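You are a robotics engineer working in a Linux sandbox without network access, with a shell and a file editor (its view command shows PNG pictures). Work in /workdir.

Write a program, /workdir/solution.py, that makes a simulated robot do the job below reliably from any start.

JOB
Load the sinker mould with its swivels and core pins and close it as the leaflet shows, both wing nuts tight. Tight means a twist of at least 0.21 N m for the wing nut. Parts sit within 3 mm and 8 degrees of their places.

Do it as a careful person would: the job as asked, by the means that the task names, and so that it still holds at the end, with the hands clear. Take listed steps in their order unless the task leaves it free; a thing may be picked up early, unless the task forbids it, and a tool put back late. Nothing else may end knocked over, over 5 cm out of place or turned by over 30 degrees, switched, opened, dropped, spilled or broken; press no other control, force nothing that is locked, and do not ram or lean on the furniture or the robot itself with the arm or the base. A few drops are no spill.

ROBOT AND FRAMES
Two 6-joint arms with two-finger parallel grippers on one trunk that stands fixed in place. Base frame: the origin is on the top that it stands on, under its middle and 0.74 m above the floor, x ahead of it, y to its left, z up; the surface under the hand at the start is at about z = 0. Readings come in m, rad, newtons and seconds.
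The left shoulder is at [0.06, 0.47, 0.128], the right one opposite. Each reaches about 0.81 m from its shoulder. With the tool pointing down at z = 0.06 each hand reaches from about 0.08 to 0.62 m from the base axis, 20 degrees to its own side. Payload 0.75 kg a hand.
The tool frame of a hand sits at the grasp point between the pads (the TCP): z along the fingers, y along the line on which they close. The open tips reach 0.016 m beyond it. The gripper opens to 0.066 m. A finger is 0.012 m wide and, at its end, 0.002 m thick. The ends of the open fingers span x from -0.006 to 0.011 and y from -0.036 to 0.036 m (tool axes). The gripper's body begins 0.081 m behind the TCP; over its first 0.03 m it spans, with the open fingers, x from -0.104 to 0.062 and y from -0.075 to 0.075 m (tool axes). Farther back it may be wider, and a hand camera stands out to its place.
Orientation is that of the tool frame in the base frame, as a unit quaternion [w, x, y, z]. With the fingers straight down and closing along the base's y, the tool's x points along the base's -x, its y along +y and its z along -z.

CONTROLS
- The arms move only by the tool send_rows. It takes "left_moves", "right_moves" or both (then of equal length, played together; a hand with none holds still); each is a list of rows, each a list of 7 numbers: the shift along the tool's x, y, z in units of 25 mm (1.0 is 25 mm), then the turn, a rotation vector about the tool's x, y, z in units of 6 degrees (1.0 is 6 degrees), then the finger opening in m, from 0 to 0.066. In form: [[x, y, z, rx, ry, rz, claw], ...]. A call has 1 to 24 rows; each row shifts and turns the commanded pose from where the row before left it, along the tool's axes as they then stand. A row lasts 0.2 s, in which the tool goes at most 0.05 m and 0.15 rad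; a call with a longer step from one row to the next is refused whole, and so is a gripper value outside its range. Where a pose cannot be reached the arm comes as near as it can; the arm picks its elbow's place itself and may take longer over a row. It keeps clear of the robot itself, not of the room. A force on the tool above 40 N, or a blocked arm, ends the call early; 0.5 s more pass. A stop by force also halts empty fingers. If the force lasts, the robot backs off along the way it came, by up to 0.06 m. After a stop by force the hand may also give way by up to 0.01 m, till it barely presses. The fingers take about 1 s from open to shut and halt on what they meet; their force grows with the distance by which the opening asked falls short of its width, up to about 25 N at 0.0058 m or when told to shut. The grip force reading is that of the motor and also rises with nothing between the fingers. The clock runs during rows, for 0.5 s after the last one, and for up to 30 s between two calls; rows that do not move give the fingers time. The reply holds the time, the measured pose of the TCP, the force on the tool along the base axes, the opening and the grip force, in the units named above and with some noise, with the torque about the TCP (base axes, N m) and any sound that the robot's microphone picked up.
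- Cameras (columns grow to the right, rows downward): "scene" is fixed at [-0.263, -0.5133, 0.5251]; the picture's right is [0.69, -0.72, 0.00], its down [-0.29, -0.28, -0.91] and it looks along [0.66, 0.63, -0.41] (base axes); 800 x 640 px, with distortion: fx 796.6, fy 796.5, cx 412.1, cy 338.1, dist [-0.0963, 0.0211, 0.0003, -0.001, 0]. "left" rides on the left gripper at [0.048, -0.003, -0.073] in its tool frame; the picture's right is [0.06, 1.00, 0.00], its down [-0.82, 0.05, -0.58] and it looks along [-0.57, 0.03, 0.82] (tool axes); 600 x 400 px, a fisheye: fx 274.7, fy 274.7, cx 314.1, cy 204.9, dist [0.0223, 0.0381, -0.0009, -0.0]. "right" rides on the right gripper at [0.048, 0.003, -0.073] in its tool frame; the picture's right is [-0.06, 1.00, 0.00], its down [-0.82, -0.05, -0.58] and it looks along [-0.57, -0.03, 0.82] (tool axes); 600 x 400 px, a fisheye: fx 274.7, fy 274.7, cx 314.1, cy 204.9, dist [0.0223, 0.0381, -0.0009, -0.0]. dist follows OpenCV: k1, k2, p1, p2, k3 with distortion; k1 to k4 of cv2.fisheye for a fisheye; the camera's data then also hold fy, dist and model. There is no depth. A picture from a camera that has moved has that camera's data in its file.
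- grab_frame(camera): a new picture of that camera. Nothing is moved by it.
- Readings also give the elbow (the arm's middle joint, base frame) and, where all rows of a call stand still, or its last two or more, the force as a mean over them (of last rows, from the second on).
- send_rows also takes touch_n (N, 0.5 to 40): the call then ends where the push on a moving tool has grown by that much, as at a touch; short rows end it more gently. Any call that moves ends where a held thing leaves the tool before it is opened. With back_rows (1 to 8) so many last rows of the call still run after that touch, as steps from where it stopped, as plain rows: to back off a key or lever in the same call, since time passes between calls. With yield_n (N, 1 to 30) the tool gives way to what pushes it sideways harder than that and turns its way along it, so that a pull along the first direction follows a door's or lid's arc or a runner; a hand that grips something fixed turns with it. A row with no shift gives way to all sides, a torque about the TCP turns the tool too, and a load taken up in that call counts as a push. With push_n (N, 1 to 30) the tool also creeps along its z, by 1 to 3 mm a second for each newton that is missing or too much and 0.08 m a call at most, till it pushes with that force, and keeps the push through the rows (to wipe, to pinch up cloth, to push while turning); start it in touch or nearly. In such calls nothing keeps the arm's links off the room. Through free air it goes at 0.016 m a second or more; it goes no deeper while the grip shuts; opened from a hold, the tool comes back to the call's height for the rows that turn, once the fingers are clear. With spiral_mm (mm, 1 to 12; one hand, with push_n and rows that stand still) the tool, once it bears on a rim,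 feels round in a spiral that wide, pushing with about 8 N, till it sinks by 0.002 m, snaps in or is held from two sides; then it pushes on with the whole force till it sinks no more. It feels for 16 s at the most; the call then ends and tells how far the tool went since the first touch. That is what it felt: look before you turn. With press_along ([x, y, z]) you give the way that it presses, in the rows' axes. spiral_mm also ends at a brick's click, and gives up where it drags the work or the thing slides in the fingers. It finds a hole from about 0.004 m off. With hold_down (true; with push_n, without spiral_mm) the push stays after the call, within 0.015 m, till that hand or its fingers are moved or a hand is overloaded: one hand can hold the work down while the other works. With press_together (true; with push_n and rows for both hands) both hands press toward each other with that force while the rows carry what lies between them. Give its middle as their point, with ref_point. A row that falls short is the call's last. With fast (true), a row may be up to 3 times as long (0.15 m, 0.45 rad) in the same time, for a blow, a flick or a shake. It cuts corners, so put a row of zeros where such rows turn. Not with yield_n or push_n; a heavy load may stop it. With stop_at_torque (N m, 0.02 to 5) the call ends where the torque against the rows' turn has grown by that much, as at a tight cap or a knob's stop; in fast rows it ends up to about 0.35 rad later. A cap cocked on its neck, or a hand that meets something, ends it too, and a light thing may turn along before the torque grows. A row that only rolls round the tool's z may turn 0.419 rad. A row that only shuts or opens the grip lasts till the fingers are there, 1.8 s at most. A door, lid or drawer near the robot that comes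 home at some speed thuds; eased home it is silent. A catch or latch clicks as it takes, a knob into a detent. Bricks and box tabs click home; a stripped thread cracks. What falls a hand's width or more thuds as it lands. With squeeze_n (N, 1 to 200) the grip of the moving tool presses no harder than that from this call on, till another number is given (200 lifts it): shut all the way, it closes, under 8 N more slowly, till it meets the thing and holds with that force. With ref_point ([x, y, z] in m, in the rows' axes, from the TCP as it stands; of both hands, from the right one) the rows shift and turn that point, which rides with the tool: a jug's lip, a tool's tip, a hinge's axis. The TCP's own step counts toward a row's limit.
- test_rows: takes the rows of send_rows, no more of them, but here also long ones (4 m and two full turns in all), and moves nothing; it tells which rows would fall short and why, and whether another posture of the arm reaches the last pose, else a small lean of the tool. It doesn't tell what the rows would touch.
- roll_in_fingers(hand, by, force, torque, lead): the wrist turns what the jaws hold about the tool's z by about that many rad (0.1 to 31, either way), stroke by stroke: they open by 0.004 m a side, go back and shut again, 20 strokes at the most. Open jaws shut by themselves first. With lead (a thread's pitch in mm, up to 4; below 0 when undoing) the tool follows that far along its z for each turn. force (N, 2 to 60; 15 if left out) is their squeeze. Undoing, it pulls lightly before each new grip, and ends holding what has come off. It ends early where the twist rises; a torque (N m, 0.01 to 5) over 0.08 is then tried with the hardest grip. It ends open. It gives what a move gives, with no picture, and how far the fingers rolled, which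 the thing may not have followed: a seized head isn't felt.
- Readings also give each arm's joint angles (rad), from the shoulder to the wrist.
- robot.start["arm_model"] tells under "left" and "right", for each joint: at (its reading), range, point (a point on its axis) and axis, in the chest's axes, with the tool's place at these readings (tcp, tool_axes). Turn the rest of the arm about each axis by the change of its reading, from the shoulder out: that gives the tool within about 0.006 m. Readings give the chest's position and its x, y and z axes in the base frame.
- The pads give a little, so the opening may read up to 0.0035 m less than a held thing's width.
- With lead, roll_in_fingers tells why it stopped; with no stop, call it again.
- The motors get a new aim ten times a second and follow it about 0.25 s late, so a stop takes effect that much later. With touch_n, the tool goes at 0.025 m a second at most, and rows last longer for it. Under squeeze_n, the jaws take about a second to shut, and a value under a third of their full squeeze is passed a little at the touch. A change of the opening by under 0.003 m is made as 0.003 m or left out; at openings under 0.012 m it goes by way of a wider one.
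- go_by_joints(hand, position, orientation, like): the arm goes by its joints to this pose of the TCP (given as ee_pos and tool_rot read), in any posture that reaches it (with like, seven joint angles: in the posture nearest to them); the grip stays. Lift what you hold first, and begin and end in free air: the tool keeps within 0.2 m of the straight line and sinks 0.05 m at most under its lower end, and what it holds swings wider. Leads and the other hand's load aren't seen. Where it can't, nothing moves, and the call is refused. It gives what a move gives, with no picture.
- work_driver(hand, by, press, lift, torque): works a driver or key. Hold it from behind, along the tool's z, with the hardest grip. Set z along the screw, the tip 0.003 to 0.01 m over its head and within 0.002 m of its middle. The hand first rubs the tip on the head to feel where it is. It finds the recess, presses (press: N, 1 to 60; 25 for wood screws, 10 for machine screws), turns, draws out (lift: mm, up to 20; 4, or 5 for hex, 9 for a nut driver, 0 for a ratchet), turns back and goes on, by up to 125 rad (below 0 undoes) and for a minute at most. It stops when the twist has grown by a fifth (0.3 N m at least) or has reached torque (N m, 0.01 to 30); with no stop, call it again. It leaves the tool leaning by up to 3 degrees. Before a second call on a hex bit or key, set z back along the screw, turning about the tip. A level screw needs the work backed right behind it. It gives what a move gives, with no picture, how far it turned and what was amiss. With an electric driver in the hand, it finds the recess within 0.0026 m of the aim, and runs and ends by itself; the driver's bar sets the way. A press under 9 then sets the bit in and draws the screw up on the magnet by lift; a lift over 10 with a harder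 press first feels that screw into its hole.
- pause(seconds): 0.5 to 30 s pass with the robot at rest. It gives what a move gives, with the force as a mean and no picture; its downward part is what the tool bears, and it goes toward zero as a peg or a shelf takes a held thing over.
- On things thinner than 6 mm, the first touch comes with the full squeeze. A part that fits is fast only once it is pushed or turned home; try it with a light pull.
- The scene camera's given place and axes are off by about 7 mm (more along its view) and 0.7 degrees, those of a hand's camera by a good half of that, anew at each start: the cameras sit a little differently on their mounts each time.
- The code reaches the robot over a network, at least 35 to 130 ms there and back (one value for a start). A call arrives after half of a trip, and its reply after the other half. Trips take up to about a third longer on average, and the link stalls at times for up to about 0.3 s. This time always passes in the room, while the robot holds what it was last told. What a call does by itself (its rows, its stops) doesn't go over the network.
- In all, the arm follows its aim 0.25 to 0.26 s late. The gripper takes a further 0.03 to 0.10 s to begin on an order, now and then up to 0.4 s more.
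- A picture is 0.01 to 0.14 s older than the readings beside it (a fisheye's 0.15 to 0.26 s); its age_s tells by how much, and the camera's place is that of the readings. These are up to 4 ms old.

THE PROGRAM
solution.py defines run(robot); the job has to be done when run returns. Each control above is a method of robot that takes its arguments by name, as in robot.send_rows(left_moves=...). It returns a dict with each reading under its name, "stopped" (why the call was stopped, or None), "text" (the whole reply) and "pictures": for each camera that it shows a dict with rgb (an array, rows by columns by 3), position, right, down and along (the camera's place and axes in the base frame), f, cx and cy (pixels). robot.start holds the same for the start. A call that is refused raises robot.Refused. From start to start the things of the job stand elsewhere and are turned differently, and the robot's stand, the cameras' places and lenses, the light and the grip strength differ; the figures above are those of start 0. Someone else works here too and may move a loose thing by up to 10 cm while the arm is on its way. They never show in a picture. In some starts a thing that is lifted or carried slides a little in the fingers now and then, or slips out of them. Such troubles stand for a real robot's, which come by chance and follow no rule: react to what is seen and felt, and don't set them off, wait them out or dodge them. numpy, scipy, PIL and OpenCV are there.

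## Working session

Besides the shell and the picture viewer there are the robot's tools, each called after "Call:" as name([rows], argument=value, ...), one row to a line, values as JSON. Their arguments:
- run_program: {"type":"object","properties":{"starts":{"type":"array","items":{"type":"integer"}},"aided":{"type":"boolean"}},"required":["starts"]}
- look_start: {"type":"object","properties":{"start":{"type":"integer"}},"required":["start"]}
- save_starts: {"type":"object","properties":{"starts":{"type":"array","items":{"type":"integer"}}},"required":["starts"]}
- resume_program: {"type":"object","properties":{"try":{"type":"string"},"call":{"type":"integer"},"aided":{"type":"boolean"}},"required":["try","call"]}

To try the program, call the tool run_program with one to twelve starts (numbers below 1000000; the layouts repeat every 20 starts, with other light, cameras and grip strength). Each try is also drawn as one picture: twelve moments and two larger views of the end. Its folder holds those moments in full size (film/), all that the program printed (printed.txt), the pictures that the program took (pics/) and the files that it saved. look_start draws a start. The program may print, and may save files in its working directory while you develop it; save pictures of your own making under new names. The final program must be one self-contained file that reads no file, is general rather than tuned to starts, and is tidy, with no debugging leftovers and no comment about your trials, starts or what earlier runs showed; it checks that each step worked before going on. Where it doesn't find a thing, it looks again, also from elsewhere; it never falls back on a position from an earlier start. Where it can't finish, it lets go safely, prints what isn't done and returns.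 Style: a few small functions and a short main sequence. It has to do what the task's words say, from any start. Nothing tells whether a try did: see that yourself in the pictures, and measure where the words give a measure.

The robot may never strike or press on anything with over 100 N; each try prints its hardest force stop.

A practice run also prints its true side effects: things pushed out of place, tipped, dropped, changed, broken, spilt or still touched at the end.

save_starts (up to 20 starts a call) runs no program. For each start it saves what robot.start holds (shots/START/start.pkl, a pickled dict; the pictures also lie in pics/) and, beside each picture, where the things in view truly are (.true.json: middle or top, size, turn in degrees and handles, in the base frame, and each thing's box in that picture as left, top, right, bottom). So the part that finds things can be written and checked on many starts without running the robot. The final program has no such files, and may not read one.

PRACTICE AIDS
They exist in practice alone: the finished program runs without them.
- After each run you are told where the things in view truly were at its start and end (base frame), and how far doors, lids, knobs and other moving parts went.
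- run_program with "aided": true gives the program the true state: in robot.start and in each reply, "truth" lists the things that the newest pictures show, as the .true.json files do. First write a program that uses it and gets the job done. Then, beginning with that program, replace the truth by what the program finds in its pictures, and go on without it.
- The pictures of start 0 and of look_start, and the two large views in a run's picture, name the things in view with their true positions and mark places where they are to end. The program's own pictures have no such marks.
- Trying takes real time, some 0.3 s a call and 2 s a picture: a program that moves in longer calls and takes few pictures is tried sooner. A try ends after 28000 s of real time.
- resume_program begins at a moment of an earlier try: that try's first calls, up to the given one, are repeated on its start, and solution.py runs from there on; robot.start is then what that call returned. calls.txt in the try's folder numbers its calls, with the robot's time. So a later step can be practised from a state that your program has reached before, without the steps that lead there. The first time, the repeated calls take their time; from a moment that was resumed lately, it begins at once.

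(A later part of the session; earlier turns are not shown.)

```bash
cd /workdir && cat src/10_geom.py src/20_shapes.py src/30_vision.py | grep -v '^$'
```

```text
from contextlib import suppress
from copy import copy
from dataclasses import dataclass
from functools import cached_property, lru_cache
import cv2
import numpy as np
from scipy.spatial import ConvexHull
from scipy.spatial.transform import Rotation
# ------------------------------------------------------------------ geometry
# Lengths are in mm and poses are 4 x 4 matrices throughout.
X, Y, Z = np.eye(3)
def unit(v):
    v = np.asarray(v, float)
    return v / (np.linalg.norm(v, axis=-1, keepdims=True) + 1e-12)
def pose(position=(0, 0, 0), axes=np.eye(3)):
    T = np.eye(4)
    T[:3, :3], T[:3, 3] = axes, position
    return T
def shift(x=0.0, y=0.0, z=0.0):
    return pose((x, y, z))
def turn(axis, degrees):
    return pose(axes=cv2.Rodrigues(unit(axis) * np.radians(degrees))[0])
def twist(v):
    """The pose that shifts by v[:3] and turns by the rotation vector v[3:]."""
    return pose(v[:3], cv2.Rodrigues(np.array(v[3:], float))[0])
def twists(vs):
    T = np.tile(np.eye(4), (len(vs), 1, 1))
    T[:, :3, :3], T[:, :3, 3] = Rotation.from_rotvec(vs[:, 3:]).as_matrix(), vs[:, :3]
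    return T
def untwist(T):
    return np.r_[T[:3, 3], Rotation.from_matrix(T[:3, :3]).as_rotvec()]
def inv(T):
    return pose(-T[:3, :3].T @ T[:3, 3], T[:3, :3].T)
def apply(T, points):
    return np.asarray(points, float) @ T[:3, :3].T + T[:3, 3]
def angle(a, b):
    return np.degrees(np.arccos(np.clip(unit(a) @ unit(b), -1, 1)))
def difference(A, B):
    """How far two poses are apart, in mm and in degrees."""
    v = untwist(inv(A) @ B)
    return np.linalg.norm(v[:3]), np.degrees(np.linalg.norm(v[3:]))
def across(axis):
    """Two unit vectors that make a right-handed frame with axis."""
    u = unit(np.cross(axis, X if abs(axis[0]) < 0.9 else Y))
    return u, np.cross(axis, u)
class Shape:
    """A rigid thing: convex solids that hide what is behind them, and the edges it shows."""
    SPACING = 1.5
    def __init__(self, axis=np.zeros(3)):
        self.axis = axis        # about which it looks the same all round, if it does
        self.hulls, self.skins, self.cones = [], [], []
        self.points, self.tangents = np.zeros((0, 3)), np.zeros((0, 3))
    def hull(self, corners):
        corners = np.asarray(corners, float)
        hull = ConvexHull(corners)
        planes = np.unique(hull.equations.round(6), axis=0)
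        middle = (corners.min(0) + corners.max(0)) / 2
        self.hulls.append((planes, middle, np.linalg.norm(corners - middle, axis=1).max()))
        pairs = np.unique(np.sort(hull.simplices[:, [[0, 1], [1, 2], [2, 0]]].reshape(-1, 2)), axis=0)
        self.skins.append(np.unique(np.vstack([np.linspace(a, b, 2 + int(np.linalg.norm(b - a) / 12))
                                               for a, b in corners[pairs]]), axis=0))
        return self
    @property
    def skin(self):
        return np.vstack(self.skins)
    def edge(self, points, tangents):
        self.points = np.vstack([self.points, points])
        self.tangents = np.vstack([self.tangents, np.broadcast_to(unit(tangents), np.shape(points))])
    def path(self, corners, closed=False):
        corners = np.asarray(corners, float)
        ends = np.roll(corners, -1, 0) if closed else corners[1:]
        for a, b in zip(corners, ends):
            length = np.linalg.norm(b - a)
            n = max(1, round(length / (self.SPACING + length / 150)))
            self.edge(a + np.outer((np.arange(n) + 0.5) / n, b - a), b - a)
        return self
    def ring(self, middle, radius, axis=Z):
        u, v = across(axis)
        a = np.linspace(0, 2 * np.pi, max(12, round(2 * np.pi * radius / self.SPACING)), False)[:, None]
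        self.edge(np.asarray(middle) + radius * (np.cos(a) * u + np.sin(a) * v), np.cos(a) * v - np.sin(a) * u)
        return self
    def box(self, xs, ys, zs, foot=True):
        low, high = ([(xs[i], ys[j], z) for i, j in ((0, 0), (1, 0), (1, 1), (0, 1))] for z in zs)
        self.path(high, closed=True)
        if foot:
            self.path(low, closed=True)
        for a, b in zip(low, high):
            self.path([a, b])
        return self.hull(low + high)
    def lathe(self, origin, axis, profile, rims=(0, -1)):
        """A convex solid of revolution; profile lists (place along the axis, radius)."""
        origin, (u, v) = np.asarray(origin, float), across(axis)
        a = np.linspace(0, 2 * np.pi, 14, False)[:, None]
        self.hull(np.vstack([origin + s * axis + r * (np.cos(a) * u + np.sin(a) * v) for s, r in profile]))
        for i in rims:
            self.ring(origin + profile[i][0] * axis, profile[i][1], axis)
        for (s0, r0), (s1, r1) in zip(profile, profile[1:]):
            n = max(1, round((s1 - s0) / self.SPACING))
            for k in (np.arange(n) + 0.5) / n:
                self.cones.append(np.r_[origin + (s0 + k * (s1 - s0)) * axis, axis,
                                        r0 + k * (r1 - r0), (r1 - r0) / (s1 - s0)])
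        return self
    def edges(self, eye):
        """Points and tangents of the sharp edges and of the round outlines seen from eye."""
        if not self.cones:
            return self.points, self.tangents
        cones = np.array(self.cones)
        middle, axis, radius, slope = cones[:, :3], cones[:, 3:6], cones[:, 6:7], cones[:, 7:]
        height = ((eye - middle) * axis).sum(1, keepdims=True)
        out = eye - middle - height * axis
        cos = (radius + slope * height) / (np.linalg.norm(out, axis=1, keepdims=True) + 1e-9)
        ok = np.abs(cos[:, 0]) < 0.98
        side = np.sqrt(np.clip(1 - cos ** 2, 0, 1)) * np.cross(axis, unit(out))
        normals = [cos * unit(out) + sign * side for sign in (1, -1)]
        return (np.vstack([self.points] + [(middle + radius * n)[ok] for n in normals]),
                np.vstack([self.tangents] + [unit(axis + slope * n)[ok] for n in normals]))
    def hides(self, eye, points, margin=-0.15):
        """Which points are hidden from eye by this shape, grown by margin."""
        rays = points - eye
        length = np.linalg.norm(rays, axis=1)
        hidden = np.zeros(len(points), bool)
        for planes, middle, radius in self.hulls:
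            along = rays @ (middle - eye) / length
            reach = radius + max(margin, 0)
            near = np.flatnonzero(((middle - eye) @ (middle - eye) - along ** 2 < reach ** 2) & ~hidden)
            rate = rays[near] @ planes[:, :3].T
            t = (margin - planes[:, 3] - planes[:, :3] @ eye) / np.where(rate == 0, 1e-9, rate)
            enter = np.where(rate < 0, t, 0).max(1)
            hidden[near] = np.maximum(enter, 0) < np.minimum(np.where(rate >= 0, t, 1).min(1), 1)
        return hidden
# -------------------------------------------------------------------- shapes
# The board's frame has its origin on the table under the board's middle, x away from the robot.
# The lower half sits in its stops and shares that frame; the other parts have their own.
BOARD_TOP, PARTING, PLATE_SEAT, COLLAR_SEAT, NUT_SEAT, THREAD_TOP, STUD_TOP = 18.0, 38.0, 52.0, 60.0, 69.0, 75.0, 80.0
STUD_X, DOWEL_X, END_Y = 42.0, 67.0, 98.0
CAVITIES = (70.0, 42.0, 14.0)
RESTS = (165.0, 210.0, 255.0)
SIDES = (1, -1)
def make_fittings():
    """The stops and rests that are fixed on the board."""
    s = Shape()
    for xs in ((-25.3, -13.9), (79.7, 91.5)):
        s.box(xs, (-24.8, 24.8), (18, 26))
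        for side in SIDES:
            s.ring((np.mean(xs), 16 * side, 26), 2.9)
    for side in SIDES:
        s.box((8.2, 58), (112.9 * side, 124.3 * side), (18, 26))
        s.ring((17, 118.6 * side, 26), 2.9).ring((49, 118.6 * side, 26), 2.9)
        s.box((81, 109), (-259.6 + 70 * side, -250.4 + 70 * side), (18, 26))
        s.ring((85, 310 + 20 * side, 30), 5.3)
        for y in RESTS:
            s.box((-85 + 10.7 * side, -85 + 22.5 * side), (y - 8.8, y + 8.8), (18, 28.8))
            s.box((-84, -36), (2.3 * side - y, 4.5 * side - y), (28, 32.2), foot=False)
    for y in RESTS:
        s.box((-84, -36), (-y - 8.3, -y + 8.3), (18, 28))
    return s.box((72, 98), (272.5, 347.5), (18, 30))
def make_leaflet():
    """The leaflet that stands like a tent behind the board, with some room at its ends."""
    s = Shape().hull([(x, y, z) for x, z in ((171, 0), (321, 266), (364, 0)) for y in (-220, 220)])
    return s.path([(318.5, -210, 262), (172.5, -210, 3), (172.5, 210, 3), (318.5, 210, 262)])
def make_clutter():
    """The room left to whatever lies beyond an end of the board."""
    return Shape().hull([(x, y, z) for x in (-250, 250) for y, z in ((0, 0), (50, 80), (190, 80), (190, 0))])
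def make_lower():
    s = Shape().box((20.9, 78.7), (-112, 112), (18, PARTING), foot=False).box((-13, 20.9), (-112, 112), (18, 24))
    pocket = ((20.9, 6.3), (33.5, 6.3), (33.5, 2.5), (58, 8.1), (67.1, 6.9), (71.4, 2.9), (71.4, 0))
    groove = ((20.9, 2.2), (34.9, 2.2), (39, 5.9), (48, 8.4), (57.6, 5.9), (61.7, 2.2), (75, 2.2))
    for side in SIDES:
        s.lathe((STUD_X, END_Y * side, 0), Z, [(PARTING, 2.9), (STUD_TOP - 0.4, 2.9)])
        s.ring((DOWEL_X, END_Y * side, PARTING), 4.45)
        for y in CAVITIES:
            s.box((-12.8, 2.6), (y + 7.3 * side, y + 8.8 * side), (24, 38.5))
            s.path([(x, y + w * side, PARTING) for x, w in pocket])
            s.path([(x, w * side - y, PARTING) for x, w in groove])
    for y in CAVITIES:
        s.box((-12.8, 2.6), (y - 7.3, y + 7.3), (24, 34.4), foot=False)
    return s
def make_upper():
    """Origin: on its underside, midway between the stud holes."""
    s = Shape().box((-20.7, 36.8), (-112, 112), (0.3, 14)).lathe((26, 0, 0), Z, [(14, 8.8), (40.7, 8.8)], rims=(-1,))
    for side in SIDES:
        s.ring((0, END_Y * side, 14), 3.45).ring((DOWEL_X - STUD_X, END_Y * side, 14), 4.2)
        for y in CAVITIES:
            s.ring((0, y * side, 14), 2.1)
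    return s
def make_plate():
    """Origin: in the middle of its underside."""
    s = Shape().box((-13, 13), (-112, 112), (0.3, 8))
    for side in SIDES:
        s.ring((0, END_Y * side, 8), 3.4)
        for y in CAVITIES:
            s.ring((0, y * side, 8), 8.2)
    return s
def make_dowel():
    return Shape(Z).lathe((0, 0, 0), Z, [(-13.3, 3.3), (-12.6, 4), (12.6, 4), (13, 3.6)], rims=(1, 3))
def make_swivel():
    """Origin: in its middle, with x through both rings and z square to them."""
    s = Shape().lathe((0, 0, 0), X, [(-8.1, 2), (-4.5, 4.7), (4.5, 4.7), (8.1, 2)], rims=())
    for side in SIDES:
        s.ring((15 * side, 0, 0), 5.3).ring((15 * side, 0, 0), 3.7)
    return s
def make_pin():
    """Origin: in the middle of the handle, with x toward the rod's end."""
    s = Shape(X).lathe((0, 0, 0), X, [(-10.65, 4.8), (-9.7, 5.8), (10.65, 5.8)], rims=(0, 1, 2))
    return s.lathe((0, 0, 0), X, [(10.65, 1.85), (64.8, 1.85)], rims=(-1,))
def make_nut():
    """Origin: in the middle of its foot, with x along the wings."""
    s = Shape().lathe((0, 0, 0), Z, [(0, 6.8), (9, 5.7)]).ring((0, 0, 0), 3.2).ring((0, 0, 9), 3.5)
    wing = ((6.8, 1.0), (12.1, 3.3), (15.6, 13.2), (14.8, 15.4), (12.3, 16.8), (9.7, 16.7), (5.6, 8.8))
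    for side in SIDES:
        faces = [[(x * side, y, z) for x, z in wing] for y in (-1.2, 1.2)]
        s.path(faces[0]).path(faces[1]).hull(faces[0] + faces[1])
    return s
def make_collar():
    return Shape(Z).lathe((0, 0, 0), Z, [(-4.5, 7.7), (4.5, 7.7)]).ring((0, 0, -4.5), 3.6).ring((0, 0, 4.5), 3.6)
def make_finger(side):
    """One finger in the tool's frame, at an opening of zero."""
    m = np.array([1, side, 1])
    s = Shape().path(m * [(8.3, 0, 14.6), (-1.1, 0, 14.6), (-21.5, 5.72, -40.4)])
    s.path(m * [(8.3, 2, 14.6), (17, 20.9, -28.4)])
    s.hull(m * [(8.3, 0, 14.6), (-1.1, 0, 14.6), (8.3, 2, 14.6), (-1.1, 2, 14.6),
                (-27.5, 7.4, -56.5), (-27.5, 33, -56.5), (19.2, 5.7, -40.5), (19.2, 26.2, -40.5)])
    s.hull(m * [(10.5 + 12 * np.cos(a), y, -48.5 + 12 * np.sin(a)) for a in np.arange(0, 6.2, 0.52) for y in (6.5, 33)])
    return s.hull(m * [(x, y, z) for x in (-30, 12) for y in (6.5, 42) for z in (-56, -80)])
FINGERS = {side: make_finger(side) for side in SIDES}
def fingers_at(tool, opening):
    return [(FINGERS[side], tool @ shift(y=side * opening / 2)) for side in SIDES]
# -------------------------------------------------------------------- vision
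CHANNELS = np.array([[0.33, 0.9, -0.6], [0.34, 0, 1.2], [0.33, -0.9, -0.6]], np.float32)
class Picture:
    """One camera picture with its lens, prepared for finding edges."""
    def __init__(self, shot):
        self.rgb = np.asarray(shot["rgb"], np.uint8)
        self.size = np.array(self.rgb.shape[1::-1])
        self.focal = np.array([shot["f"], shot.get("fy", shot["f"])])
        self.centre = np.array([shot["cx"], shot["cy"]]) - 0.5
        self.dist = np.asarray(shot.get("dist", np.zeros(5)), float)
        self.fisheye = shot.get("model") == "fisheye"
        axes = Rotation.from_matrix(np.c_[shot["right"], shot["down"], shot["along"]]).as_matrix()
        self.told = pose(1000 * np.asarray(shot["position"]), axes)
        self.camera = self.told
        self.screens = []
        column, row = np.meshgrid(*map(np.arange, self.size))
        off_axis = np.hypot((column - self.centre[0]) / self.focal[0], (row - self.centre[1]) / self.focal[1])
        self.frame = np.pad((off_axis < 1.08)[6:-6, 6:-6], 6).astype(np.uint8)
        self.clear = self.frame
        self.light = cv2.GaussianBlur(self.rgb.mean(2, dtype=np.float32), (0, 0), 3) + 12
    def to_pixels(self, points):
        """Pixels of points that are given in the camera's own frame."""
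        if self.fisheye:
            r = np.hypot(points[..., 0], points[..., 1]) + 1e-9
            a = np.arctan2(r, points[..., 2])
            scale = a * np.polyval(np.r_[self.dist[3::-1], 1], a * a) / r
        else:
            depth = np.maximum(points[..., 2], 1e-3)
            r2 = np.minimum((points[..., 0] ** 2 + points[..., 1] ** 2) / depth ** 2, 2)
            scale = (1 + r2 * (self.dist[0] + r2 * self.dist[1])) / depth
        return points[..., :2] * scale[..., None] * self.focal + self.centre
    def project(self, points):
        return self.to_pixels(apply(inv(self.camera), points))
    def rays(self, pixels):
        """Directions, in the frame that the camera is placed in, of the rays through pixels."""
        lens = np.array([[self.focal[0], 0, self.centre[0]], [0, self.focal[1], self.centre[1]], [0, 0, 1]])
        flat = np.asarray(pixels, float).reshape(-1, 1, 2)
        flat = (cv2.fisheye.undistortPoints(flat, lens, self.dist[:4]) if self.fisheye
                else cv2.undistortPoints(flat, lens, self.dist))[:, 0]
        return unit(np.c_[flat, np.ones(len(flat))]) @ self.camera[:3, :3].T
    def cover(self, things, grown=3):
        """The pixels that the (shape, pose) pairs in things take up."""
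        mask = np.zeros_like(self.frame)
        for shape, T in things:
            for skin in shape.skins:
                local = apply(inv(self.camera) @ T, skin)
                local = local[local[:, 2] > 0.15 * np.hypot(local[:, 0], local[:, 1])]
                if len(local) > 2:
                    cv2.fillConvexPoly(mask, cv2.convexHull(self.to_pixels(local).round().astype(np.int32)), 1)
        return cv2.dilate(mask, np.ones((2 * grown + 1,) * 2, np.uint8))
    def screen(self, things):
        """Notes what rides with the camera and blocks its view."""
        self.screens = [(shape, inv(self.camera) @ T) for shape, T in things]
        self.clear = self.frame & ~self.cover(things)
    @lru_cache(maxsize=8)
    def gradient(self, blur):
        """Gradients along columns and rows of the brightness and of two colour channels."""
        mixed = cv2.GaussianBlur(self.rgb.astype(np.float32) @ CHANNELS, (0, 0), blur)
        mixed[..., 1:] = cv2.GaussianBlur(mixed[..., 1:], (0, 0), 0.6)
        return [cv2.Sobel(mixed, -1, *d, scale=np.hypot(blur, 1) / 8) for d in ((1, 0), (0, 1))]
    def contrast(self, pixels, normals, blur, lit_at=None):
        """How clearly an edge with these normals runs through these pixels, from 0 to 1."""
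        gx, gy = (sample(g, pixels) for g in self.gradient(blur))
        nx, ny = normals[..., :1], normals[..., 1:]
        over = np.linalg.norm(gx * nx + gy * ny, axis=-1)
        along = np.linalg.norm(gy * nx - gx * ny, axis=-1)
        light = sample(self.light, pixels if lit_at is None else lit_at)
        strength = np.maximum((over - 0.7 * along) / light - 0.008, 0)
        return strength / (strength + 0.05)
def sample(image, pixels):
    if pixels.size == 0:
        return np.zeros(pixels.shape[:-1] + image.shape[2:], image.dtype)
    spots = pixels.reshape(-1, pixels.shape[-2], 2).astype(np.float32)
    values = cv2.remap(image, spots, None, cv2.INTER_LINEAR, borderMode=cv2.BORDER_REPLICATE)
    return values.reshape(pixels.shape[:-1] + image.shape[2:])
def visible_edges(picture, things, others=(), mask=None):
    """Edge points and tangents of the (shape, pose) pairs in things that show within mask, past the others."""
    eye, points, tangents = picture.camera[:3, 3], [], []
    for shape, T in things:
        p, t = shape.edges(apply(inv(T), eye))
        points.append(apply(T, p))
        tangents.append(t @ T[:3, :3].T)
    points, tangents = np.vstack(points), np.vstack(tangents)
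    pixels = picture.project(points)
    side_on = np.abs((unit(points - eye) * tangents).sum(1)) < 0.97
    keep = np.flatnonzero((sample(picture.clear if mask is None else mask, pixels) > 0) & side_on)
    for group, grown in ((others, 0.3), (things, -0.15)):
        for shape, T in group:
            keep = keep[~shape.hides(apply(inv(T), eye), apply(inv(T), points[keep]), grown)]
    heading = picture.project(points[keep] + 0.1 * tangents[keep]) - pixels[keep]
    cells = np.c_[pixels[keep] // 3, np.arctan2(heading[:, 1], heading[:, 0]) % np.pi // 0.8]
    keep = keep[np.unique(cells, axis=0, return_index=True)[1]]
    return points[keep], tangents[keep]
def image_edges(picture, points, tangents):
    """Pixels and unit normals of edge points that are given in the camera's frame."""
    pixels = picture.to_pixels(points)
    heading = unit(picture.to_pixels(points + 0.1 * tangents) - pixels)
    return pixels, heading[..., ::-1] * (-1, 1)
def edge_score(picture, points, tangents, motions, blur, mask):
    """Mean contrast under the edge points for each of several motions of them."""
    scores = []
    for chunk in np.array_split(inv(picture.camera) @ np.asarray(motions), len(motions) // 200 + 1):
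        turned = chunk[:, :3, :3].transpose(0, 2, 1)
        pixels, normals = image_edges(picture, points @ turned + chunk[:, None, :3, 3], tangents @ turned)
        scores.append((picture.contrast(pixels, normals, blur) * sample(mask, pixels)).mean(1))
    return np.concatenate(scores)
def edge_offsets(picture, pixels, normals, reach):
    """For each edge point the offset along its normal to the likeliest edge, and its contrast."""
    steps = np.arange(-np.ceil(reach) - 1, np.ceil(reach) + 1.1, 0.5)
    profile = picture.contrast(pixels[:, None] + steps[:, None] * normals[:, None], normals[:, None],
                               0.7 if reach < 4 else 1.2, pixels[:, None])
    before, here, after = profile[:, :-2], profile[:, 1:-1], profile[:, 2:]
    peaks = np.where((here >= before) & (here > after), here, 0)
    best = (peaks * np.exp(-(steps[1:-1] / reach) ** 2)).argmax(1)[:, None]
    wide = np.pad(profile, ((0, 0), (1, 1)), mode="edge")
    b, h, a = (np.take_along_axis(wide, best + k, 1)[:, 0] for k in (0, 2, 4))
    fine = np.clip((b - a) / np.minimum(2 * (b - 2 * h + a), -1e-6), -0.5, 0.5)
    return steps[best[:, 0] + 1] + fine, np.take_along_axis(peaks, best, 1)[:, 0]
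def edge_equations(picture, points, tangents, frame, reach):
    """Normal equations for the twist, taken in frame, that lays the points on the picture's edges.
    Also gives the share of the points that lie on an edge, in the direction where it is least.
    """
    if len(points) == 0:
        return np.zeros((6, 6)), np.zeros(6), 0.0
    to_camera = inv(picture.camera)
    local = apply(to_camera, points)
    pixels, normals = image_edges(picture, local, tangents @ to_camera[:3, :3].T)
    offsets, strength = edge_offsets(picture, pixels, normals, reach)
    weights = strength * np.clip(1 - (offsets / (1.2 * reach)) ** 2, 0, 1) ** 2 / max(1.0, reach / 1.5) ** 2
    axes = (to_camera @ frame)[:3, :3]
    slope = np.stack([((picture.to_pixels(local + 0.01 * a) - pixels) * normals).sum(1) / 0.01 for a in axes.T], 1)
    J = np.c_[slope, np.cross(apply(inv(frame), points), slope)]
    matched = normals[(strength > 0.2) & (np.abs(offsets) < 1.2)]
    shares = np.linalg.eigvals(np.linalg.solve(normals.T @ normals + np.eye(2), matched.T @ matched)).real
    return (J.T * weights) @ J, (J.T * weights) @ offsets, shares.min()
def fit_edges(views, start, sigma, reaches=(6, 4, 3, 2, 1.5, 1.5), prior=None):
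    """Refines the pose of a thing on its edges.
    views lists (picture, points, tangents) with the edges in the thing's frame; sigma gives how far
    (mm along and degrees about the thing's axes) it may be from prior. Returns the pose, the share
    of the points that lie on an edge, and the pose's information matrix.
    """
    T, prior = start, start if prior is None else prior
    stiffness = np.diag(1 / np.r_[sigma[:3], np.radians(sigma[3:])] ** 2)
    for reach in reaches:
        H, g, matched = stiffness.copy(), stiffness @ untwist(inv(T) @ prior), 0
        for picture, points, tangents in views:
            dH, dg, share = edge_equations(picture, apply(T, points), tangents @ T[:3, :3].T, T, reach)
            H, g, matched = H + dH, g + dg, matched + share * len(points)
        T = T @ twist(np.linalg.solve(H, g))
    return T, matched / max(1, sum(len(view[1]) for view in views)), H
```

```bash
cd /workdir && cat src/35_terrain.py src/40_kinematics.py src/45_gauge.py src/50_arm.py src/60_cell.py | grep -v '^$'
```

```text
# ------------------------------------------------------------------- terrain
class Terrain:
    """A height map of the table, one cell to the mm, and copies of it grown by several margins."""
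    CORNER, CELLS = np.array([-460, -760]), (860, 1520)
    MARGINS = (0, 1, 2, 4, 7, 12, 20)
    def __init__(self, things):
        heights = np.zeros(self.CELLS, np.float32)
        for shape, T in things:
            for (planes, _, _), skin in zip(shape.hulls, shape.skins):
                self.raise_to(heights, planes @ inv(T), apply(T, skin))
        self.heights, self.worn = heights, cv2.erode(heights, np.ones((5, 5), np.uint8))
        self.grown = np.empty((len(self.MARGINS), *self.CELLS), np.float16)
        for grown, margin in zip(self.grown, self.MARGINS):
            grown[:] = cv2.dilate(heights, np.ones((2 * margin + 1,) * 2, np.uint8)) + margin
    def raise_to(self, heights, planes, skin):
        low, high = self.cell(skin.min(0)), self.cell(skin.max(0)) + 1
        cells = np.stack(np.meshgrid(*map(np.arange, low, high), indexing="ij"), -1) + self.CORNER
        room = 0.2 - cells @ planes[:, :2].T - planes[:, 3]
        slope = np.where(np.abs(planes[:, 2]) < 1e-4, 1e-4, planes[:, 2])
        top, bottom = (room / slope)[..., slope > 0].min(-1), (room / slope)[..., slope < 0].max(-1)
        window = heights[low[0]:high[0], low[1]:high[1]]
        np.maximum(window, np.where(top > bottom, top - 0.2, 0), out=window)
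    def cell(self, points):
        return np.clip(np.rint(points[..., :2] - self.CORNER).astype(int), 0, np.subtract(self.CELLS, 1))
    def height(self, points, worn=False):
        """The height under each point; worn takes 2 mm off the sides of all that stands up."""
        return (self.worn if worn else self.heights)[tuple(np.moveaxis(self.cell(points), -1, 0))]
    def is_bare(self, points):
        """Whether nothing stands on the board under or near these points."""
        i, j = self.cell(points).T
        return self.grown[5, i, j].max() < BOARD_TOP + self.MARGINS[5] + 1 and self.heights[i, j].min() > 1
    def crowding(self, points, levels):
        """How deep the points reach into the margins of these levels, at worst, for each set of points."""
        i, j = np.moveaxis(self.cell(points), -1, 0)
        return np.maximum(self.grown[np.minimum(levels, len(self.MARGINS) - 1), i, j] - points[..., 2], 0).max(-1)
def hand_points(opening):
    """Points on the hand's outside in the tool's frame, and the level of margin that each needs."""
    points, levels = [], []
    for back, level in ((0, 0), (2, 0), (5, 0), (9, 1), (14, 1), (20, 2), (28, 2), (37, 2), (48, 3), (60, 3), (75, 3)):
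        xs = np.linspace(-1.1 - 0.37 * min(back, 75), min(8.3 + 0.21 * back, 22), 4 + back // 8)
        for y in np.linspace(0.1 * back, 2 + 0.46 * back, 2 + back // 14):
            points += [(x, side * (y + opening / 2), TIP_Z - back) for x in xs for side in SIDES]
        levels += [level] * (len(points) - len(levels))
    points += [(x, y, -81) for x in np.linspace(-40, 62, 9) for y in np.linspace(-75, 75, 12)]
    points += [(x, y, -86) for x in np.linspace(-104, -50, 5) for y in np.linspace(-40, 40, 7)]
    points += [(x, y, -115) for x in (-104, -20, 62) for y in (-45, 0, 45)]
    points += [(45 * np.cos(a), 45 * np.sin(a), z) for a in np.arange(8) * np.pi / 4 for z in (-150, -200, -230)]
    return np.array(points), np.array(levels + [3] * (len(points) - len(levels)))
# ---------------------------------------------------------------- kinematics
# Joints: waist, shoulder, elbow, forearm roll, wrist pitch, wrist roll. Poses are taken from the shoulder.
UPPER_ARM, FOREARM, HAND, REACH = np.array([59.55, 0, 300]), 300.0, 199.75, 603.5
TOOL_AXES = np.array([[0.0, 0, 1], [0, 1, 0], [-1, 0, 0]])
LIMITS = np.array([(-3.0, 3.0), (-0.45, 1.19), (-1.18, 1.45), (-2.3, 2.3), (0.25, 2.15), (-3.0, 3.0)])
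def rotations(axis, angles):
    return Rotation.from_rotvec(np.reshape(angles, (-1, 1)) * axis).as_matrix().reshape(np.shape(angles) + (3, 3))
def linkage(joints):
    """The elbow, the wrist and the tool's pose for one or many sets of joint angles."""
    q = np.moveaxis(np.asarray(joints, float), -1, 0)
    R = rotations(Z, q[0]) @ rotations(Y, q[1])
    elbow = R @ UPPER_ARM
    R = R @ rotations(Y, q[2])
    wrist = elbow + FOREARM * R[..., 0]
    R = R @ rotations(X, q[3]) @ rotations(Y, q[4]) @ rotations(X, q[5]) @ TOOL_AXES
    T = np.zeros(R.shape[:-2] + (4, 4))
    T[..., :3, :3], T[..., :3, 3], T[..., 3, 3] = R, wrist + HAND * R[..., 2], 1
    return elbow, wrist, T
def forward(joints):
    return linkage(joints)[2]
def backward(T):
    """Joint angles for one or many tool poses; beyond reach they give the elbow just past its limit."""
    wrist = T[..., :3, 3] - HAND * T[..., :3, 2]
    d, upper = np.linalg.norm(wrist, axis=-1), np.linalg.norm(UPPER_ARM)
    waist, rise = np.arctan2(wrist[..., 1], wrist[..., 0]), np.arcsin(wrist[..., 2] / d)
    d = np.minimum(d, REACH)
    at_shoulder, at_wrist = (np.arccos(np.clip((a * a + d * d - b * b) / (2 * a * d), -1, 1))
                             for a, b in ((upper, FOREARM), (FOREARM, upper)))
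    shoulder, dip = np.arctan2(UPPER_ARM[2], UPPER_ARM[0]) - rise - at_shoulder, at_wrist - rise
    W = np.swapaxes(rotations(Z, waist) @ rotations(Y, dip), -1, -2) @ T[..., :3, :3] @ TOOL_AXES.T
    return np.stack([waist, shoulder, dip - shoulder, np.arctan2(W[..., 1, 0], -W[..., 2, 0]),
                     np.arccos(np.clip(W[..., 0, 0], -1, 1)), np.arctan2(W[..., 0, 1], W[..., 0, 2])], -1)
def slack(joints):
    """How far, in rad, the joint that is nearest to its limit stays from it."""
    return np.minimum(joints - LIMITS[:, 0], LIMITS[:, 1] - joints).min(-1)
def moments(joints, load):
    """What gravity does to each joint (N m), with a load in N at the fingers."""
    elbow, wrist, T = linkage(joints)
    tool, outward = T[:3, 3], np.array([np.cos(joints[0]), np.sin(joints[0]), 0])
    masses = ((elbow / 2, 7.0), ((elbow + wrist) / 2, 8.0), (wrist + 0.4 * (tool - wrist), 8.0), (tool, load))
    pitch = np.cross(Z, outward)
    along = unit(wrist - elbow)
    axes = (pitch, pitch, along, unit(np.cross(along, T[:3, 2])))
    torques = [sum(np.cross(at - pivot, -weight * Z) @ axis for at, weight in masses[first:])
               for pivot, axis, first in zip((0, elbow, wrist, wrist), axes, (0, 1, 2, 2))]
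    return np.r_[0, torques, 0] / 1000
# --------------------------------------------------------------- calibration
MOUNTS = {"left": twist((47.8, -2.9, -73.5, -0.4901, -0.4613, 1.4605)),
          "right": twist((47.7, 2.9, -73.9, -0.4695, -0.4980, 1.5752))}
def find_mount(side, pictures, openings):
    """Where the camera sits on the hand, from the edges of the fingers at several openings."""
    views = []
    for picture, opening in zip(pictures, openings):
        picture.camera, fingers = MOUNTS[side], fingers_at(np.eye(4), opening)
        views.append((picture, np.vstack([apply(T, s.points) for s, T in fingers]),
                      np.vstack([s.tangents for s, _ in fingers])))
    motions = np.array([shift(x, y, z) for x in np.arange(-12, 12.1, 1.5) for y in np.arange(-9, 9.1, 1.5)
                        for z in range(-14, 15, 2)])
    scores = sum(edge_score(*view, motions, 2.5, view[0].frame) for view in views)
    T, share, _ = fit_edges(views, motions[scores.argmax()], (4, 3, 4, 0.25, 0.25, 0.25), prior=np.eye(4))
    return inv(T) @ MOUNTS[side], share
class Gauge:
    """A Kalman filter for where an arm stands in the board's frame and what its joint readings lack."""
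    SPREAD = np.r_[12, 12, 5, 0.006, 0.006, 0.02, 0.005, 0.02, 0.02, 0.04, 0.04, 0.04]
    SHOVE = np.r_[10, 10, 0, 0, 0, 0.025, np.zeros(6)]      # by how much the board may have been pushed
    DRIFT = np.r_[0.5, 0.5, 0.5, np.full(3, 5e-4), np.full(6, 1.5e-3)]
    def __init__(self, stand, mount):
        self.stand, self.mount, self.offsets = stand, mount, np.zeros(6)
        self.covariance = np.diag(self.SPREAD ** 2)
        self.last = None
    def camera(self, reading, change=np.zeros(12)):
        return self.stand @ twist(change[:6]) @ forward(reading + self.offsets + change[6:]) @ self.mount
    def slopes(self, reading, change=np.zeros(12)):
        """The camera's twist, in its own frame, for a change in each entry of the state."""
        back = inv(self.camera(reading, change))
        return np.array([untwist(back @ self.camera(reading, change + d)) for d in 1e-5 * np.eye(12)]).T / 1e-5
    def loosen(self, amount):
        self.covariance = self.covariance + amount * np.diag(self.DRIFT ** 2)
    def guesses(self, picture, reading, things):
        """Changes of the state that are worth refining: the best of a grid over its doubt."""
        picture.camera = self.camera(reading)
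        points, tangents = visible_edges(picture, things)
        if len(points) < 20:
            return []
        chosen = np.random.default_rng(0).permutation(len(points))[:300]
        points, tangents = points[chosen], tangents[chosen]
        root, slopes = np.linalg.cholesky(self.covariance), self.slopes(reading)
        local = apply(inv(picture.camera), points)
        flows = [(picture.to_pixels(apply(twist(0.01 * v), local)) - picture.to_pixels(local)).ravel() / 0.01
                 for v in (slopes @ root).T]
        directions, spreads, _ = np.linalg.svd(np.array(flows) / np.sqrt(len(points)), full_matrices=False)
        counts = np.minimum(np.floor(2.6 * spreads[:4] / 5), (50, 12, 4, 2)).astype(int)
        grid = np.stack(np.meshgrid(*[np.arange(-n, n + 1) * 5.0 for n in counts]), -1).reshape(-1, 4)
        grid = grid[np.linalg.norm(grid / spreads[:4], axis=1) < 3.3]
        changes = (grid / spreads[:4]) @ (root @ directions[:, :4]).T
        motions = picture.camera @ twists(-changes @ slopes.T) @ inv(picture.camera)
        scores, best = edge_score(picture, points, tangents, motions, 2.5, picture.clear), []
        while len(best) < 3 and scores.max() > 0:
            best.append(scores.argmax())
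            scores[np.linalg.norm(grid - grid[best[-1]], axis=1) < 9] = 0
        return list(changes[best])
    def refine(self, picture, reading, things, change, rounds):
        stiffness = np.linalg.inv(self.covariance)
        for reaches in rounds:
            picture.camera = self.camera(reading, change)
            points, tangents = visible_edges(picture, things)
            slopes = self.slopes(reading, change)
            for reach in reaches:
                picture.camera = self.camera(reading, change)
                H, g, share = edge_equations(picture, points, tangents, picture.camera, reach)
                H = stiffness + slopes.T @ H @ slopes
                change = change + np.linalg.solve(H, -slopes.T @ g - stiffness @ change)
        return share, change, H
    def match(self, picture, reading, things):
        """The share of edges that the best fit explains, its change of state and its information."""
        fits = [self.refine(picture, reading, things, change, ((8, 6, 5, 4), (4, 3, 3, 2, 2, 1.5, 1.5)))
                for change in self.guesses(picture, reading, things)]
        return max(fits, key=lambda fit: fit[0], default=(0, np.zeros(12), None))
    def update(self, picture, reading, things, needed=0.45):
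        """Places the picture's camera by the things that it shows, and learns from that."""
        self.loosen(0.05 + (0 if self.last is None else min(np.linalg.norm(reading - self.last), 1.5)))
        self.last = reading
        share, change, H = self.match(picture, reading, things)
        if share < needed:
            shoved = copy(self)
            shoved.covariance = self.covariance + np.diag(self.SHOVE ** 2)
            fit = shoved.match(picture, reading, things)
            share, change, H = fit if fit[0] > 0.6 else (share, change, H)
        if share >= needed:
            self.stand, self.offsets = self.stand @ twist(change[:6]), self.offsets + change[6:]
            self.covariance = np.linalg.inv(H)
        picture.camera = self.camera(reading)
        return share
# ----------------------------------------------------------------------- arm
OPEN = 66.0
PAD = np.array([PAD_X, 0, TIP_Z - 4])
SAG = np.array([0, 3.1, 2.3, 6, 6, 0]) / 1000       # rad that each joint gives to one N m
DRAG = np.array([3.5, 1.6, 7, 0, 0, 2]) / 1000      # rad that it trails its aim by; the shoulder, to one N m
class Trouble(Exception):
    """A step did not work out as planned."""
class Failure(Exception):
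    """The job cannot go on."""
class Arm:
    """Drives one arm in the board's frame, making up for its joints' sag and offsets."""
    def __init__(self, robot, side):
        self.robot, self.side = robot, side
        start = robot.start
        self.shoulder = shift(*1000 * np.add(start["chest position"], start["arm_model"][side]["point"][1]))
        self.gauge = Gauge(self.shoulder, MOUNTS[side])
        self.aim, self.asked = None, OPEN
        self.part, self.held, self.span, self.views = None, None, 0.0, []
        self.read(start)
    def read(self, reply):
        axes = Rotation.from_quat(np.roll(reply[self.side + "_tool_rot"], -1)).as_matrix()
        self.reading = backward(inv(self.shoulder) @ pose(1000 * np.array(reply[self.side + "_ee_pos"]), axes))
        self.opening = 1000 * reply[self.side + "_opening"]
        self.reply = reply
    @property
    def joints(self):
        return self.reading + self.gauge.offsets
    @property
    def tool(self):
        return self.gauge.stand @ forward(self.joints)
    @property
    def holds(self):
        return self.part is not None and self.opening > max(self.span - 5, self.span / 2)
    @property
    def load(self):
        return self.part.kind.weight if self.part else 0.0
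    @property
    def push(self):
        """How hard the hand bears down, in N; the joints' friction makes up to 4 N of it."""
        return self.reply[self.side + "_ft_force"][2] + self.load
    @property
    def twist(self):
        """How hard the wrist rolls on, in N m, its friction included."""
        return -self.tool[:3, 2] @ self.reply[self.side + "_wrist_torque"]
    def joints_for(self, tool):
        return backward(inv(self.gauge.stand) @ tool)
    def aim_for(self, joints):
        return joints - self.gauge.offsets - SAG * moments(joints, self.load)
    def take_over(self):
        """Sets the motors' aim afresh, to where the arm is."""
        self.aim = self.aim_for(self.joints)
        T = self.shoulder @ forward(self.aim)
        self.read(self.robot.go_by_joints(hand=self.side, position=(T[:3, 3] / 1000).tolist(),
                                          orientation=np.roll(Rotation.from_matrix(T[:3, :3]).as_quat(), 1).tolist()))
    def play(self, aims, **options):
        """Plays joint aims, a row for each; tells whether they ran to their end."""
        poses = forward(np.vstack([self.aim, aims]))
        steps = [untwist(inv(A) @ B) for A, B in zip(poses, poses[1:])]
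        rows = [np.r_[s[:3] / 25, np.degrees(s[3:]) / 6, min(self.asked, OPEN) / 1000].round(6).tolist() for s in steps]
        for first in range(0, len(rows), 24):
            self.read(self.robot.send_rows(**{self.side + "_moves": rows[first:first + 24]}, **options))
            if self.reply["stopped"]:
                self.take_over()
                return False
        self.aim = aims[-1]
        return True
    def send(self, aims):
        if not self.play(aims):
            raise Trouble(f"the {self.side} arm was stopped")
    def roll(self, to, lead=0.0, **options):
        """Rolls the wrist about the line between the pads' middles, aiming lead mm along it; tells whether it got there."""
        way = to - self.aim[5]
        rolls = twists(np.outer(np.linspace(0, way, 2 + int(abs(way) / 0.148))[1:], np.r_[0, 0, 0, Z]))
        return self.play(backward(forward(self.aim) @ shift(PAD_X, 0, lead) @ rolls @ shift(-PAD_X)), **options)
    def swing(self, corners, pace=1.0):
        """Runs along straight lines in joint space through corners, easing in and out."""
        corners = [self.aim] + [self.aim_for(corner) for corner in corners]
        line = np.vstack([np.linspace(a, b, 8, False) for a, b in zip(corners, corners[1:])] + corners[-1:])
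        poses = forward(line)
        steps = np.array([difference(A, B) for A, B in zip(poses, poses[1:])]) / (38, 7.5)
        rows = np.r_[0, np.cumsum(steps.max(1) + 1e-6)]
        n = int(rows[-1] / pace) + 4
        speed = np.minimum(np.minimum(np.arange(1, n + 1), np.arange(n, 0, -1)), 4)
        along = np.cumsum(speed) / speed.sum() * rows[-1]
        self.send(np.array([np.interp(along, rows, column) for column in line.T]).T)
    def glide(self, tool, pace=0.15):
        """Goes to tool along a straight line, each joint leaning on its friction."""
        start = self.tool
        way = untwist(inv(start) @ tool)
        n = 1 + int(np.linalg.norm(way[:3]) / 15)
        corners = self.joints_for(start @ twists(np.outer(np.arange(n + 1) / n, way)))
        if slack(corners).min() < -0.03 or np.abs(np.diff(corners, axis=0)).max() > 1:
            raise Trouble(f"a place is out of the {self.side} arm's reach")
        drag = DRAG * (1, moments(self.joints, self.load)[1], 1, 1, 1, 1)
        self.swing(corners + drag * np.clip((corners[-1] - corners[0]) / 0.01, -1, 1), pace)
    def miss(self, tool, point):
        """The way from where a point of the tool is to where it would be at tool."""
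        return apply(tool, point) - apply(self.tool, point)
    def nudge(self, point, changes):
        """Plays the present aim with each of these twists, taken about a point of the tool in the board's axes."""
        aim = self.gauge.stand @ forward(self.aim)
        pivot = pose(apply(aim, point))
        self.send(backward(inv(self.gauge.stand) @ pivot @ twists(changes) @ inv(pivot) @ aim))
    def sink(self, tool, point, stride=2.0):
        """Lowers a point of the tool to its place at tool, steering on the way; tells whether nothing held it up."""
        idle = 0.0
        while idle < (3 if self.push > 6.5 else 12):
            miss = self.miss(tool, point)
            if miss[2] > -0.5:
                return True
            step = min(-miss[2], np.clip(-0.35 * miss[2], stride, 5))
            sideways = unit(miss[:2]) * np.clip((0.4 if idle else 0.8) * np.hypot(*miss[:2]) - 0.15, 0, 2.5)
            yaw = 0.7 * np.clip(untwist(tool @ inv(self.tool))[5], -0.03, 0.03)
            self.nudge(point, np.linspace(0, np.r_[sideways, -step, 0, 0, yaw], 2 + int(step / 3.5))[1:])
            gained = self.miss(tool, point)[2] - miss[2]
            idle = idle + max(step, 1) if gained < 0.3 * step else 0
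        return False
    def run_in(self, tool, point, within):
        """Brings a point of the tool down to within so many mm of its place at tool, backing off to try again."""
        lead = np.zeros(3)
        for attempt in range(6):
            if attempt or self.miss(tool, point)[2] > -6 or difference(self.tool, tool)[1] > 1.5:
                self.glide(pose(lead + 20 * Z) @ tool, 0.3)
                self.glide(pose(lead + 9 * Z) @ tool)
            lead += np.r_[0.6 * self.miss(tool, point)[:2], 1]
            self.sink(tool, point)
            if np.hypot(*self.miss(tool, point)[:2]) < within * (1 + attempt / 6):
                return
        raise Trouble(f"the {self.side} hand does not get to its place")
    def wiggle(self, point):
        """Circles and twists a little, farther sideways since the arm is softer that way."""
        outward = unit((self.tool[:3, 3] - self.gauge.stand[:3, 3]) * (1, 1, 0))
        a = np.linspace(0, 4 * np.pi, 24)[:, None]
        circle = np.c_[5 * np.cos(a) * outward + 10 * np.sin(a) * np.cross(Z, outward), 0.02 * np.sin(1.5 * a) * Z]
        self.nudge(point, circle * np.sin(a / 4))
    def grip(self, opening):
        self.asked = opening
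        self.play([self.aim])
    def lift(self, height):
        self.glide(shift(z=height) @ self.tool)
    def picture(self):
        return Picture(self.robot.grab_frame(camera=self.side)["pictures"][self.side])
# ---------------------------------------------------------------------- cell
SLAB, FITTINGS, LOWER = Shape().box((-150, 150), (-380, 380), (0, BOARD_TOP)), make_fittings(), make_lower()
LEAFLET, CLUTTER, MAST = make_leaflet(), make_clutter(), Shape().lathe((0, 0, 0), Z, [(0, 55), (500, 55)])
class Cell:
    """The two arms and what is known of the things on the table."""
    def __init__(self, robot):
        self.arms = [Arm(robot, side) for side in ("left", "right")]
        self.parts = make_parts()
        self.leaflet = [shift(y=-90), shift(y=90)]      # where it may stand
        self.extent = 440                               # how far to each side the table is taken to be free
        self.active = None
    def things(self, without=None):
        """The (shape, pose) pairs of all that stands on the board."""
        carried = [arm.part for arm in self.arms] + [without]
        return [(SLAB, STAY), (FITTINGS, STAY), (LOWER, STAY)] + [
            (part.kind.shape, part.pose) for part in self.parts if part.pose is not None and part not in carried]
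    @property
    def obstacles(self):
        return [(LEAFLET, T) for T in self.leaflet] + [(MAST, self.arms[0].gauge.stand @ inv(self.arms[0].shoulder))]
    def ground(self, without=None):
        """What a part can lie on."""
        return Terrain(self.things(without))
    def terrain(self, without=None):
        """What the hands keep clear of."""
        return Terrain(self.things(without) + self.obstacles + [(CLUTTER, T @ shift(y=self.extent)) for T in turns(Z, 2)])
    def look(self, arm):
        """A picture from the hand's camera, placed in the board's frame."""
        picture = arm.picture()
        picture.camera, picture.fingers = arm.gauge.mount, fingers_at(np.eye(4), arm.opening)
        picture.screen(picture.fingers + ([(arm.part.kind.shape, arm.held)] if arm.part else []))
        arm.views = arm.views[-2:] + [copy(picture)] if arm.part else []
        picture.share = arm.gauge.update(picture, arm.reading, self.things())
        picture.fingers = fingers_at(arm.tool, arm.opening)
        return picture
    def inspect(self, place, distance, count=1, facing=X):
        """Pictures of a place, taken with the fingertips so far from it, each from another side."""
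        terrain, turned = self.terrain(), products(turns(Z, 12), [turn(Y, -a) for a in (0, 15, 30)])
        centred = pose(place) @ np.array(turned) @ DOWN @ shift(0, 0, -distance - TIP_Z)
        tools = np.array([centred @ shift(y=y) for y in ((0,) if count == 1 else (-25, 25))])
        costs = [strain(arm, tools, OPEN, terrain, 0).sum(0) + 0.5 * (arm is not self.active)
                 + 0.2 * (1 + centred[:, :3, 0] @ facing) for arm in self.arms]
        a, k = np.unravel_index(np.argmin(costs), np.shape(costs))
        arm, pictures = self.arms[a], []
        for tool in tools[:, k] if np.isfinite(costs[a][k]) else []:
            self.use(arm)
            self.travel(arm, tool, OPEN)
            pictures.append(self.look(arm))
        return pictures
    def get_bearings(self, arm):
        """Finds where the camera sits on the hand and where the board lies."""
        arm.take_over()
        for step in ((-40, 0, 20), (70, 0, 0), (-30, 0, -50), (0, 0, 30)):
            pictures, openings = [], []
            for opening in (14, 36, OPEN):
                arm.grip(opening)
                arm.send([arm.aim] * 2)
                pictures.append(arm.picture())
                openings.append(arm.opening)
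            mount, _ = find_mount(arm.side, pictures, openings)
            picture = pictures[-1]
            picture.camera = mount
            picture.screen(fingers_at(np.eye(4), arm.opening))
            gauges = [Gauge(shift(-360, y) @ arm.shoulder, mount) for y in range(-180, 181, 60)]
            for gauge in gauges:
                gauge.covariance[1, 1] = 30 ** 2
            shares = [gauge.update(picture, arm.reading, self.things(), 0) for gauge in gauges]
            if max(shares) > 0.55:
                arm.gauge = gauges[np.argmax(shares)]
                return
            arm.glide(shift(*step) @ arm.tool, 0.4)
        raise Failure("the board is not to be seen")
    def park(self, arm):
        self.travel(arm, arm.gauge.stand @ shift(340, 0, 90) @ DOWN)
    def use(self, arm):
        """Gets the other arm out of this one's way."""
        if self.active is not arm:
            self.park(self.arms[arm is self.arms[0]])
            self.active = arm
    def travel(self, arm, tool, opening=None):
        """Takes the hand to tool, over whatever is in the way, and sets the fingers as it goes."""
        arm.asked = arm.asked if opening is None else opening
        terrain, (local, _) = self.terrain(), hand_points(max(arm.opening, arm.asked))
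        if arm.part:
            local = np.vstack([local, apply(arm.held, arm.part.kind.shape.skin)])
        end, ways = np.clip(arm.joints_for(tool), *LIMITS.T), []
        for level in (0, 70, 85, 100, 115, 135, 160, 200):
            raised = [shift(z=max(level - T[2, 3], 0)) @ T for T in (arm.tool, tool)]
            corners = [np.clip(arm.joints_for(T), *LIMITS.T) for T in raised] + [end]
            for corner, q in zip(corners, (arm.joints, end)):
                corner[5] = q[5] if abs(corner[5] - q[5]) > 2 else corner[5]
            poses = arm.gauge.stand @ forward(np.linspace(corners[0], corners[1], 60))
            points = local @ poses[:, :3, :3].transpose(0, 2, 1) + poses[:, None, :3, 3]
            ways.append((terrain.crowding(points, 6).max(), level, corners))
            if ways[-1][0] == 0:
                break
        arm.swing(min(ways, key=lambda way: way[:2])[2], 0.6 if arm.part else 0.9)
```

```bash
cd /workdir && sed -n '/^ 484 ===/,/^ 509 ===/p' runs/041_start170/log.txt | cut -c1-250 | tail -22; echo; sed -n '/^ 500 ===/,/^ 626 ===/p' runs/042_start181/log.txt | grep -E "PECK|sink z [0-9.]+ .*False|refit|agree|SLID" | cut -c1-140 | head -40
```

```text
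 484 === plan sprue plate right w 26 tilt 20 q [0.4 0.4 0.2 0.4 0.9 1.7]
 487 look right 0.83 tip [ 132.2 -308.5   78.4] corr [-1.6  -0.48  0.41] open 34.7
 487   refit 0.95 d [-0.17 0.02 -0.05 | -0.3 4.0 -0.1] at [  94.83 -254.98   25.95] tilt 4.1 4.0
 488     glide z 67.3 miss [ 0.93 -0.41 -0.4 ] rot [-0.1 -0.   0.5] push -2.1 
 489     glide z 52.3 miss [ 0.69 -0.84  1.15] rot [-0.2 -0.2 -0. ] push 3.7 
 490 look right 0.80 tip [  96.4 -275.2   53.9] corr [0.49 0.83 0.47] open 34.7
 490   refit 0.96 d [0.06 0.04 0.26 | 0.3 -0.0 -0.1] at [  94.89 -254.94   26.21] tilt 4.0 4.0
 490   agree 0.98
 496     sink z 36.5 miss [ 0.53  0.01 -0.4 ] rot [-0.5  0.3 -0. ] push 2.5 True
 499     sink z 32.8 miss [ 0.62  0.05 -0.76] rot [-0.5  0.1 -0.1] push 3.2 True
 500     grip (0,) -> 26.0 force 29.2
 501     glide z 51.2 miss [-0.22  0.57  0.48] rot [ 0.2 -0.1  0.5] push -3.5 
 502 STOPPED send_rows stopped in row 1 (right hand): the held thing left the tool; the commanded pose is now the measured one
 503 TROUBLE the right arm was stopped
 504     grip (8.0,) -> 8.0 force 0.2
 505     glide z 81.9 miss [-0.22 -0.77  0.7 ] rot [-0.3 -0.1  0.2] push -4.6 
 507 look right 0.53 tip [  91.2 -297.4   84.6] corr [-0.5  -0.73 -0.67] open 65.9
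 509 look right 0.60 tip [  91.  -247.6   87.5] corr [-0.09 -0.95  0.6 ] open 65.9
 509   scan [-4.00 0.00 0.00 | 0.0 -0.0 1.8]
 509   refit 0.68 d [0.07 -0.48 0.03 | -0.2 -5.2 -0.1] at [  90.96 -255.42   26.25] tilt 1.2 -1.1
 509 === plan sprue plate right w 26 tilt 20 q [0.4 0.3 0.2 0.4 0.9 1.6]

 502   refit 0.79 d [-0.04 0.28 -0.08 | -0.0 0.0 -0.0] at [  1.96 255.28  25.92] tilt 0.0 -0.0
 505   refit 0.76 d [0.03 0.01 -0.09 | -0.0 -0.0 -0.0] at [  2.   255.29  25.83] tilt 0.0 0.0
 505   agree 0.74
 517   refit 0.82 d [-0.01 -0.02 -0.23 | 0.1 0.1 0.2] at [ 6.9  -8.02 18.98] tilt 161.7 0.0
 519   agree 0.82
 519   refit 0.86 d [0.16 0.01 -0.37 | -0.0 -0.0 -0.0] at [ 7.19 -8.   18.72] tilt 161.7 -0.0
 521   agree 0.89
 521   refit 0.87 d [0.04 -0.00 -0.18 | -0.0 0.0 -0.0] at [ 7.3  -8.01 18.57] tilt 161.7 -0.0
 533     sink z 74.3 miss [ 0.2  -1.36  6.34] rot [-0.3 -0.1  0.1] push 9.5 False
 533   PECK upper half entry 42.0 42.3!
 535   refit 0.86 d [0.03 0.00 -0.01 | -0.1 0.4 0.0] at [ 7.39 -7.99 18.56] tilt 161.3 -0.1
 537   agree 0.79
 537   refit 0.83 d [-0.00 0.00 -0.03 | -0.0 0.0 -0.0] at [ 7.4  -7.99 18.54] tilt 161.3 -0.1
 539   agree 0.86
 539   refit 0.84 d [-0.01 0.01 -0.03 | -0.0 -0.0 0.0] at [ 7.41 -7.98 18.51] tilt 161.3 -0.1
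 560     sink z 74.3 miss [-0.11 -2.68  6.25] rot [-1.1 -0.9 -0.1] push 11.3 False
 560   PECK upper half entry 42.0 42.2!
 562   refit 0.88 d [-0.01 -0.01 -0.02 | 0.1 1.0 0.0] at [ 7.55 -7.99 18.41] tilt 160.3 -0.1
 564   agree 0.86
 564   refit 0.87 d [-0.00 -0.00 -0.02 | -0.0 0.0 0.0] at [ 7.56 -7.99 18.4 ] tilt 160.3 -0.1
 566   agree 0.88
 566   refit 0.87 d [0.01 0.00 0.04 | 0.0 -0.0 0.0] at [ 7.55 -7.98 18.44] tilt 160.4 -0.1
 589     sink z 74.3 miss [0.79 0.12 5.84] rot [-0.2 -0.4 -0. ] push 9.0 False
 589   PECK upper half entry 42.0 41.8!
 591   refit 0.81 d [0.02 0.01 -0.00 | -0.0 0.3 0.0] at [ 7.61 -7.97 18.43] tilt 160.1 -0.1
 593   agree 0.80
 593   refit 0.80 d [-0.00 0.00 -0.01 | -0.0 0.0 0.0] at [ 7.61 -7.97 18.42] tilt 160.1 -0.2
 595   agree 0.82
 595   refit 0.81 d [-0.00 0.00 0.01 | 0.0 -0.0 0.0] at [ 7.6  -7.97 18.43] tilt 160.1 -0.2
 612   agree 0.89
 612   refit 0.89 d [-0.01 0.01 -0.01 | 0.0 -0.1 -0.0] at [ 7.59 -7.97 18.42] tilt 160.2 -0.1
 621   PECK upper half entry 42.0 1.0
 626   refit 0.82 d [0.15 0.42 -0.43 | 0.0 -0.2 0.2] at [42.15  0.42 38.57] tilt 0.2 0.2
```

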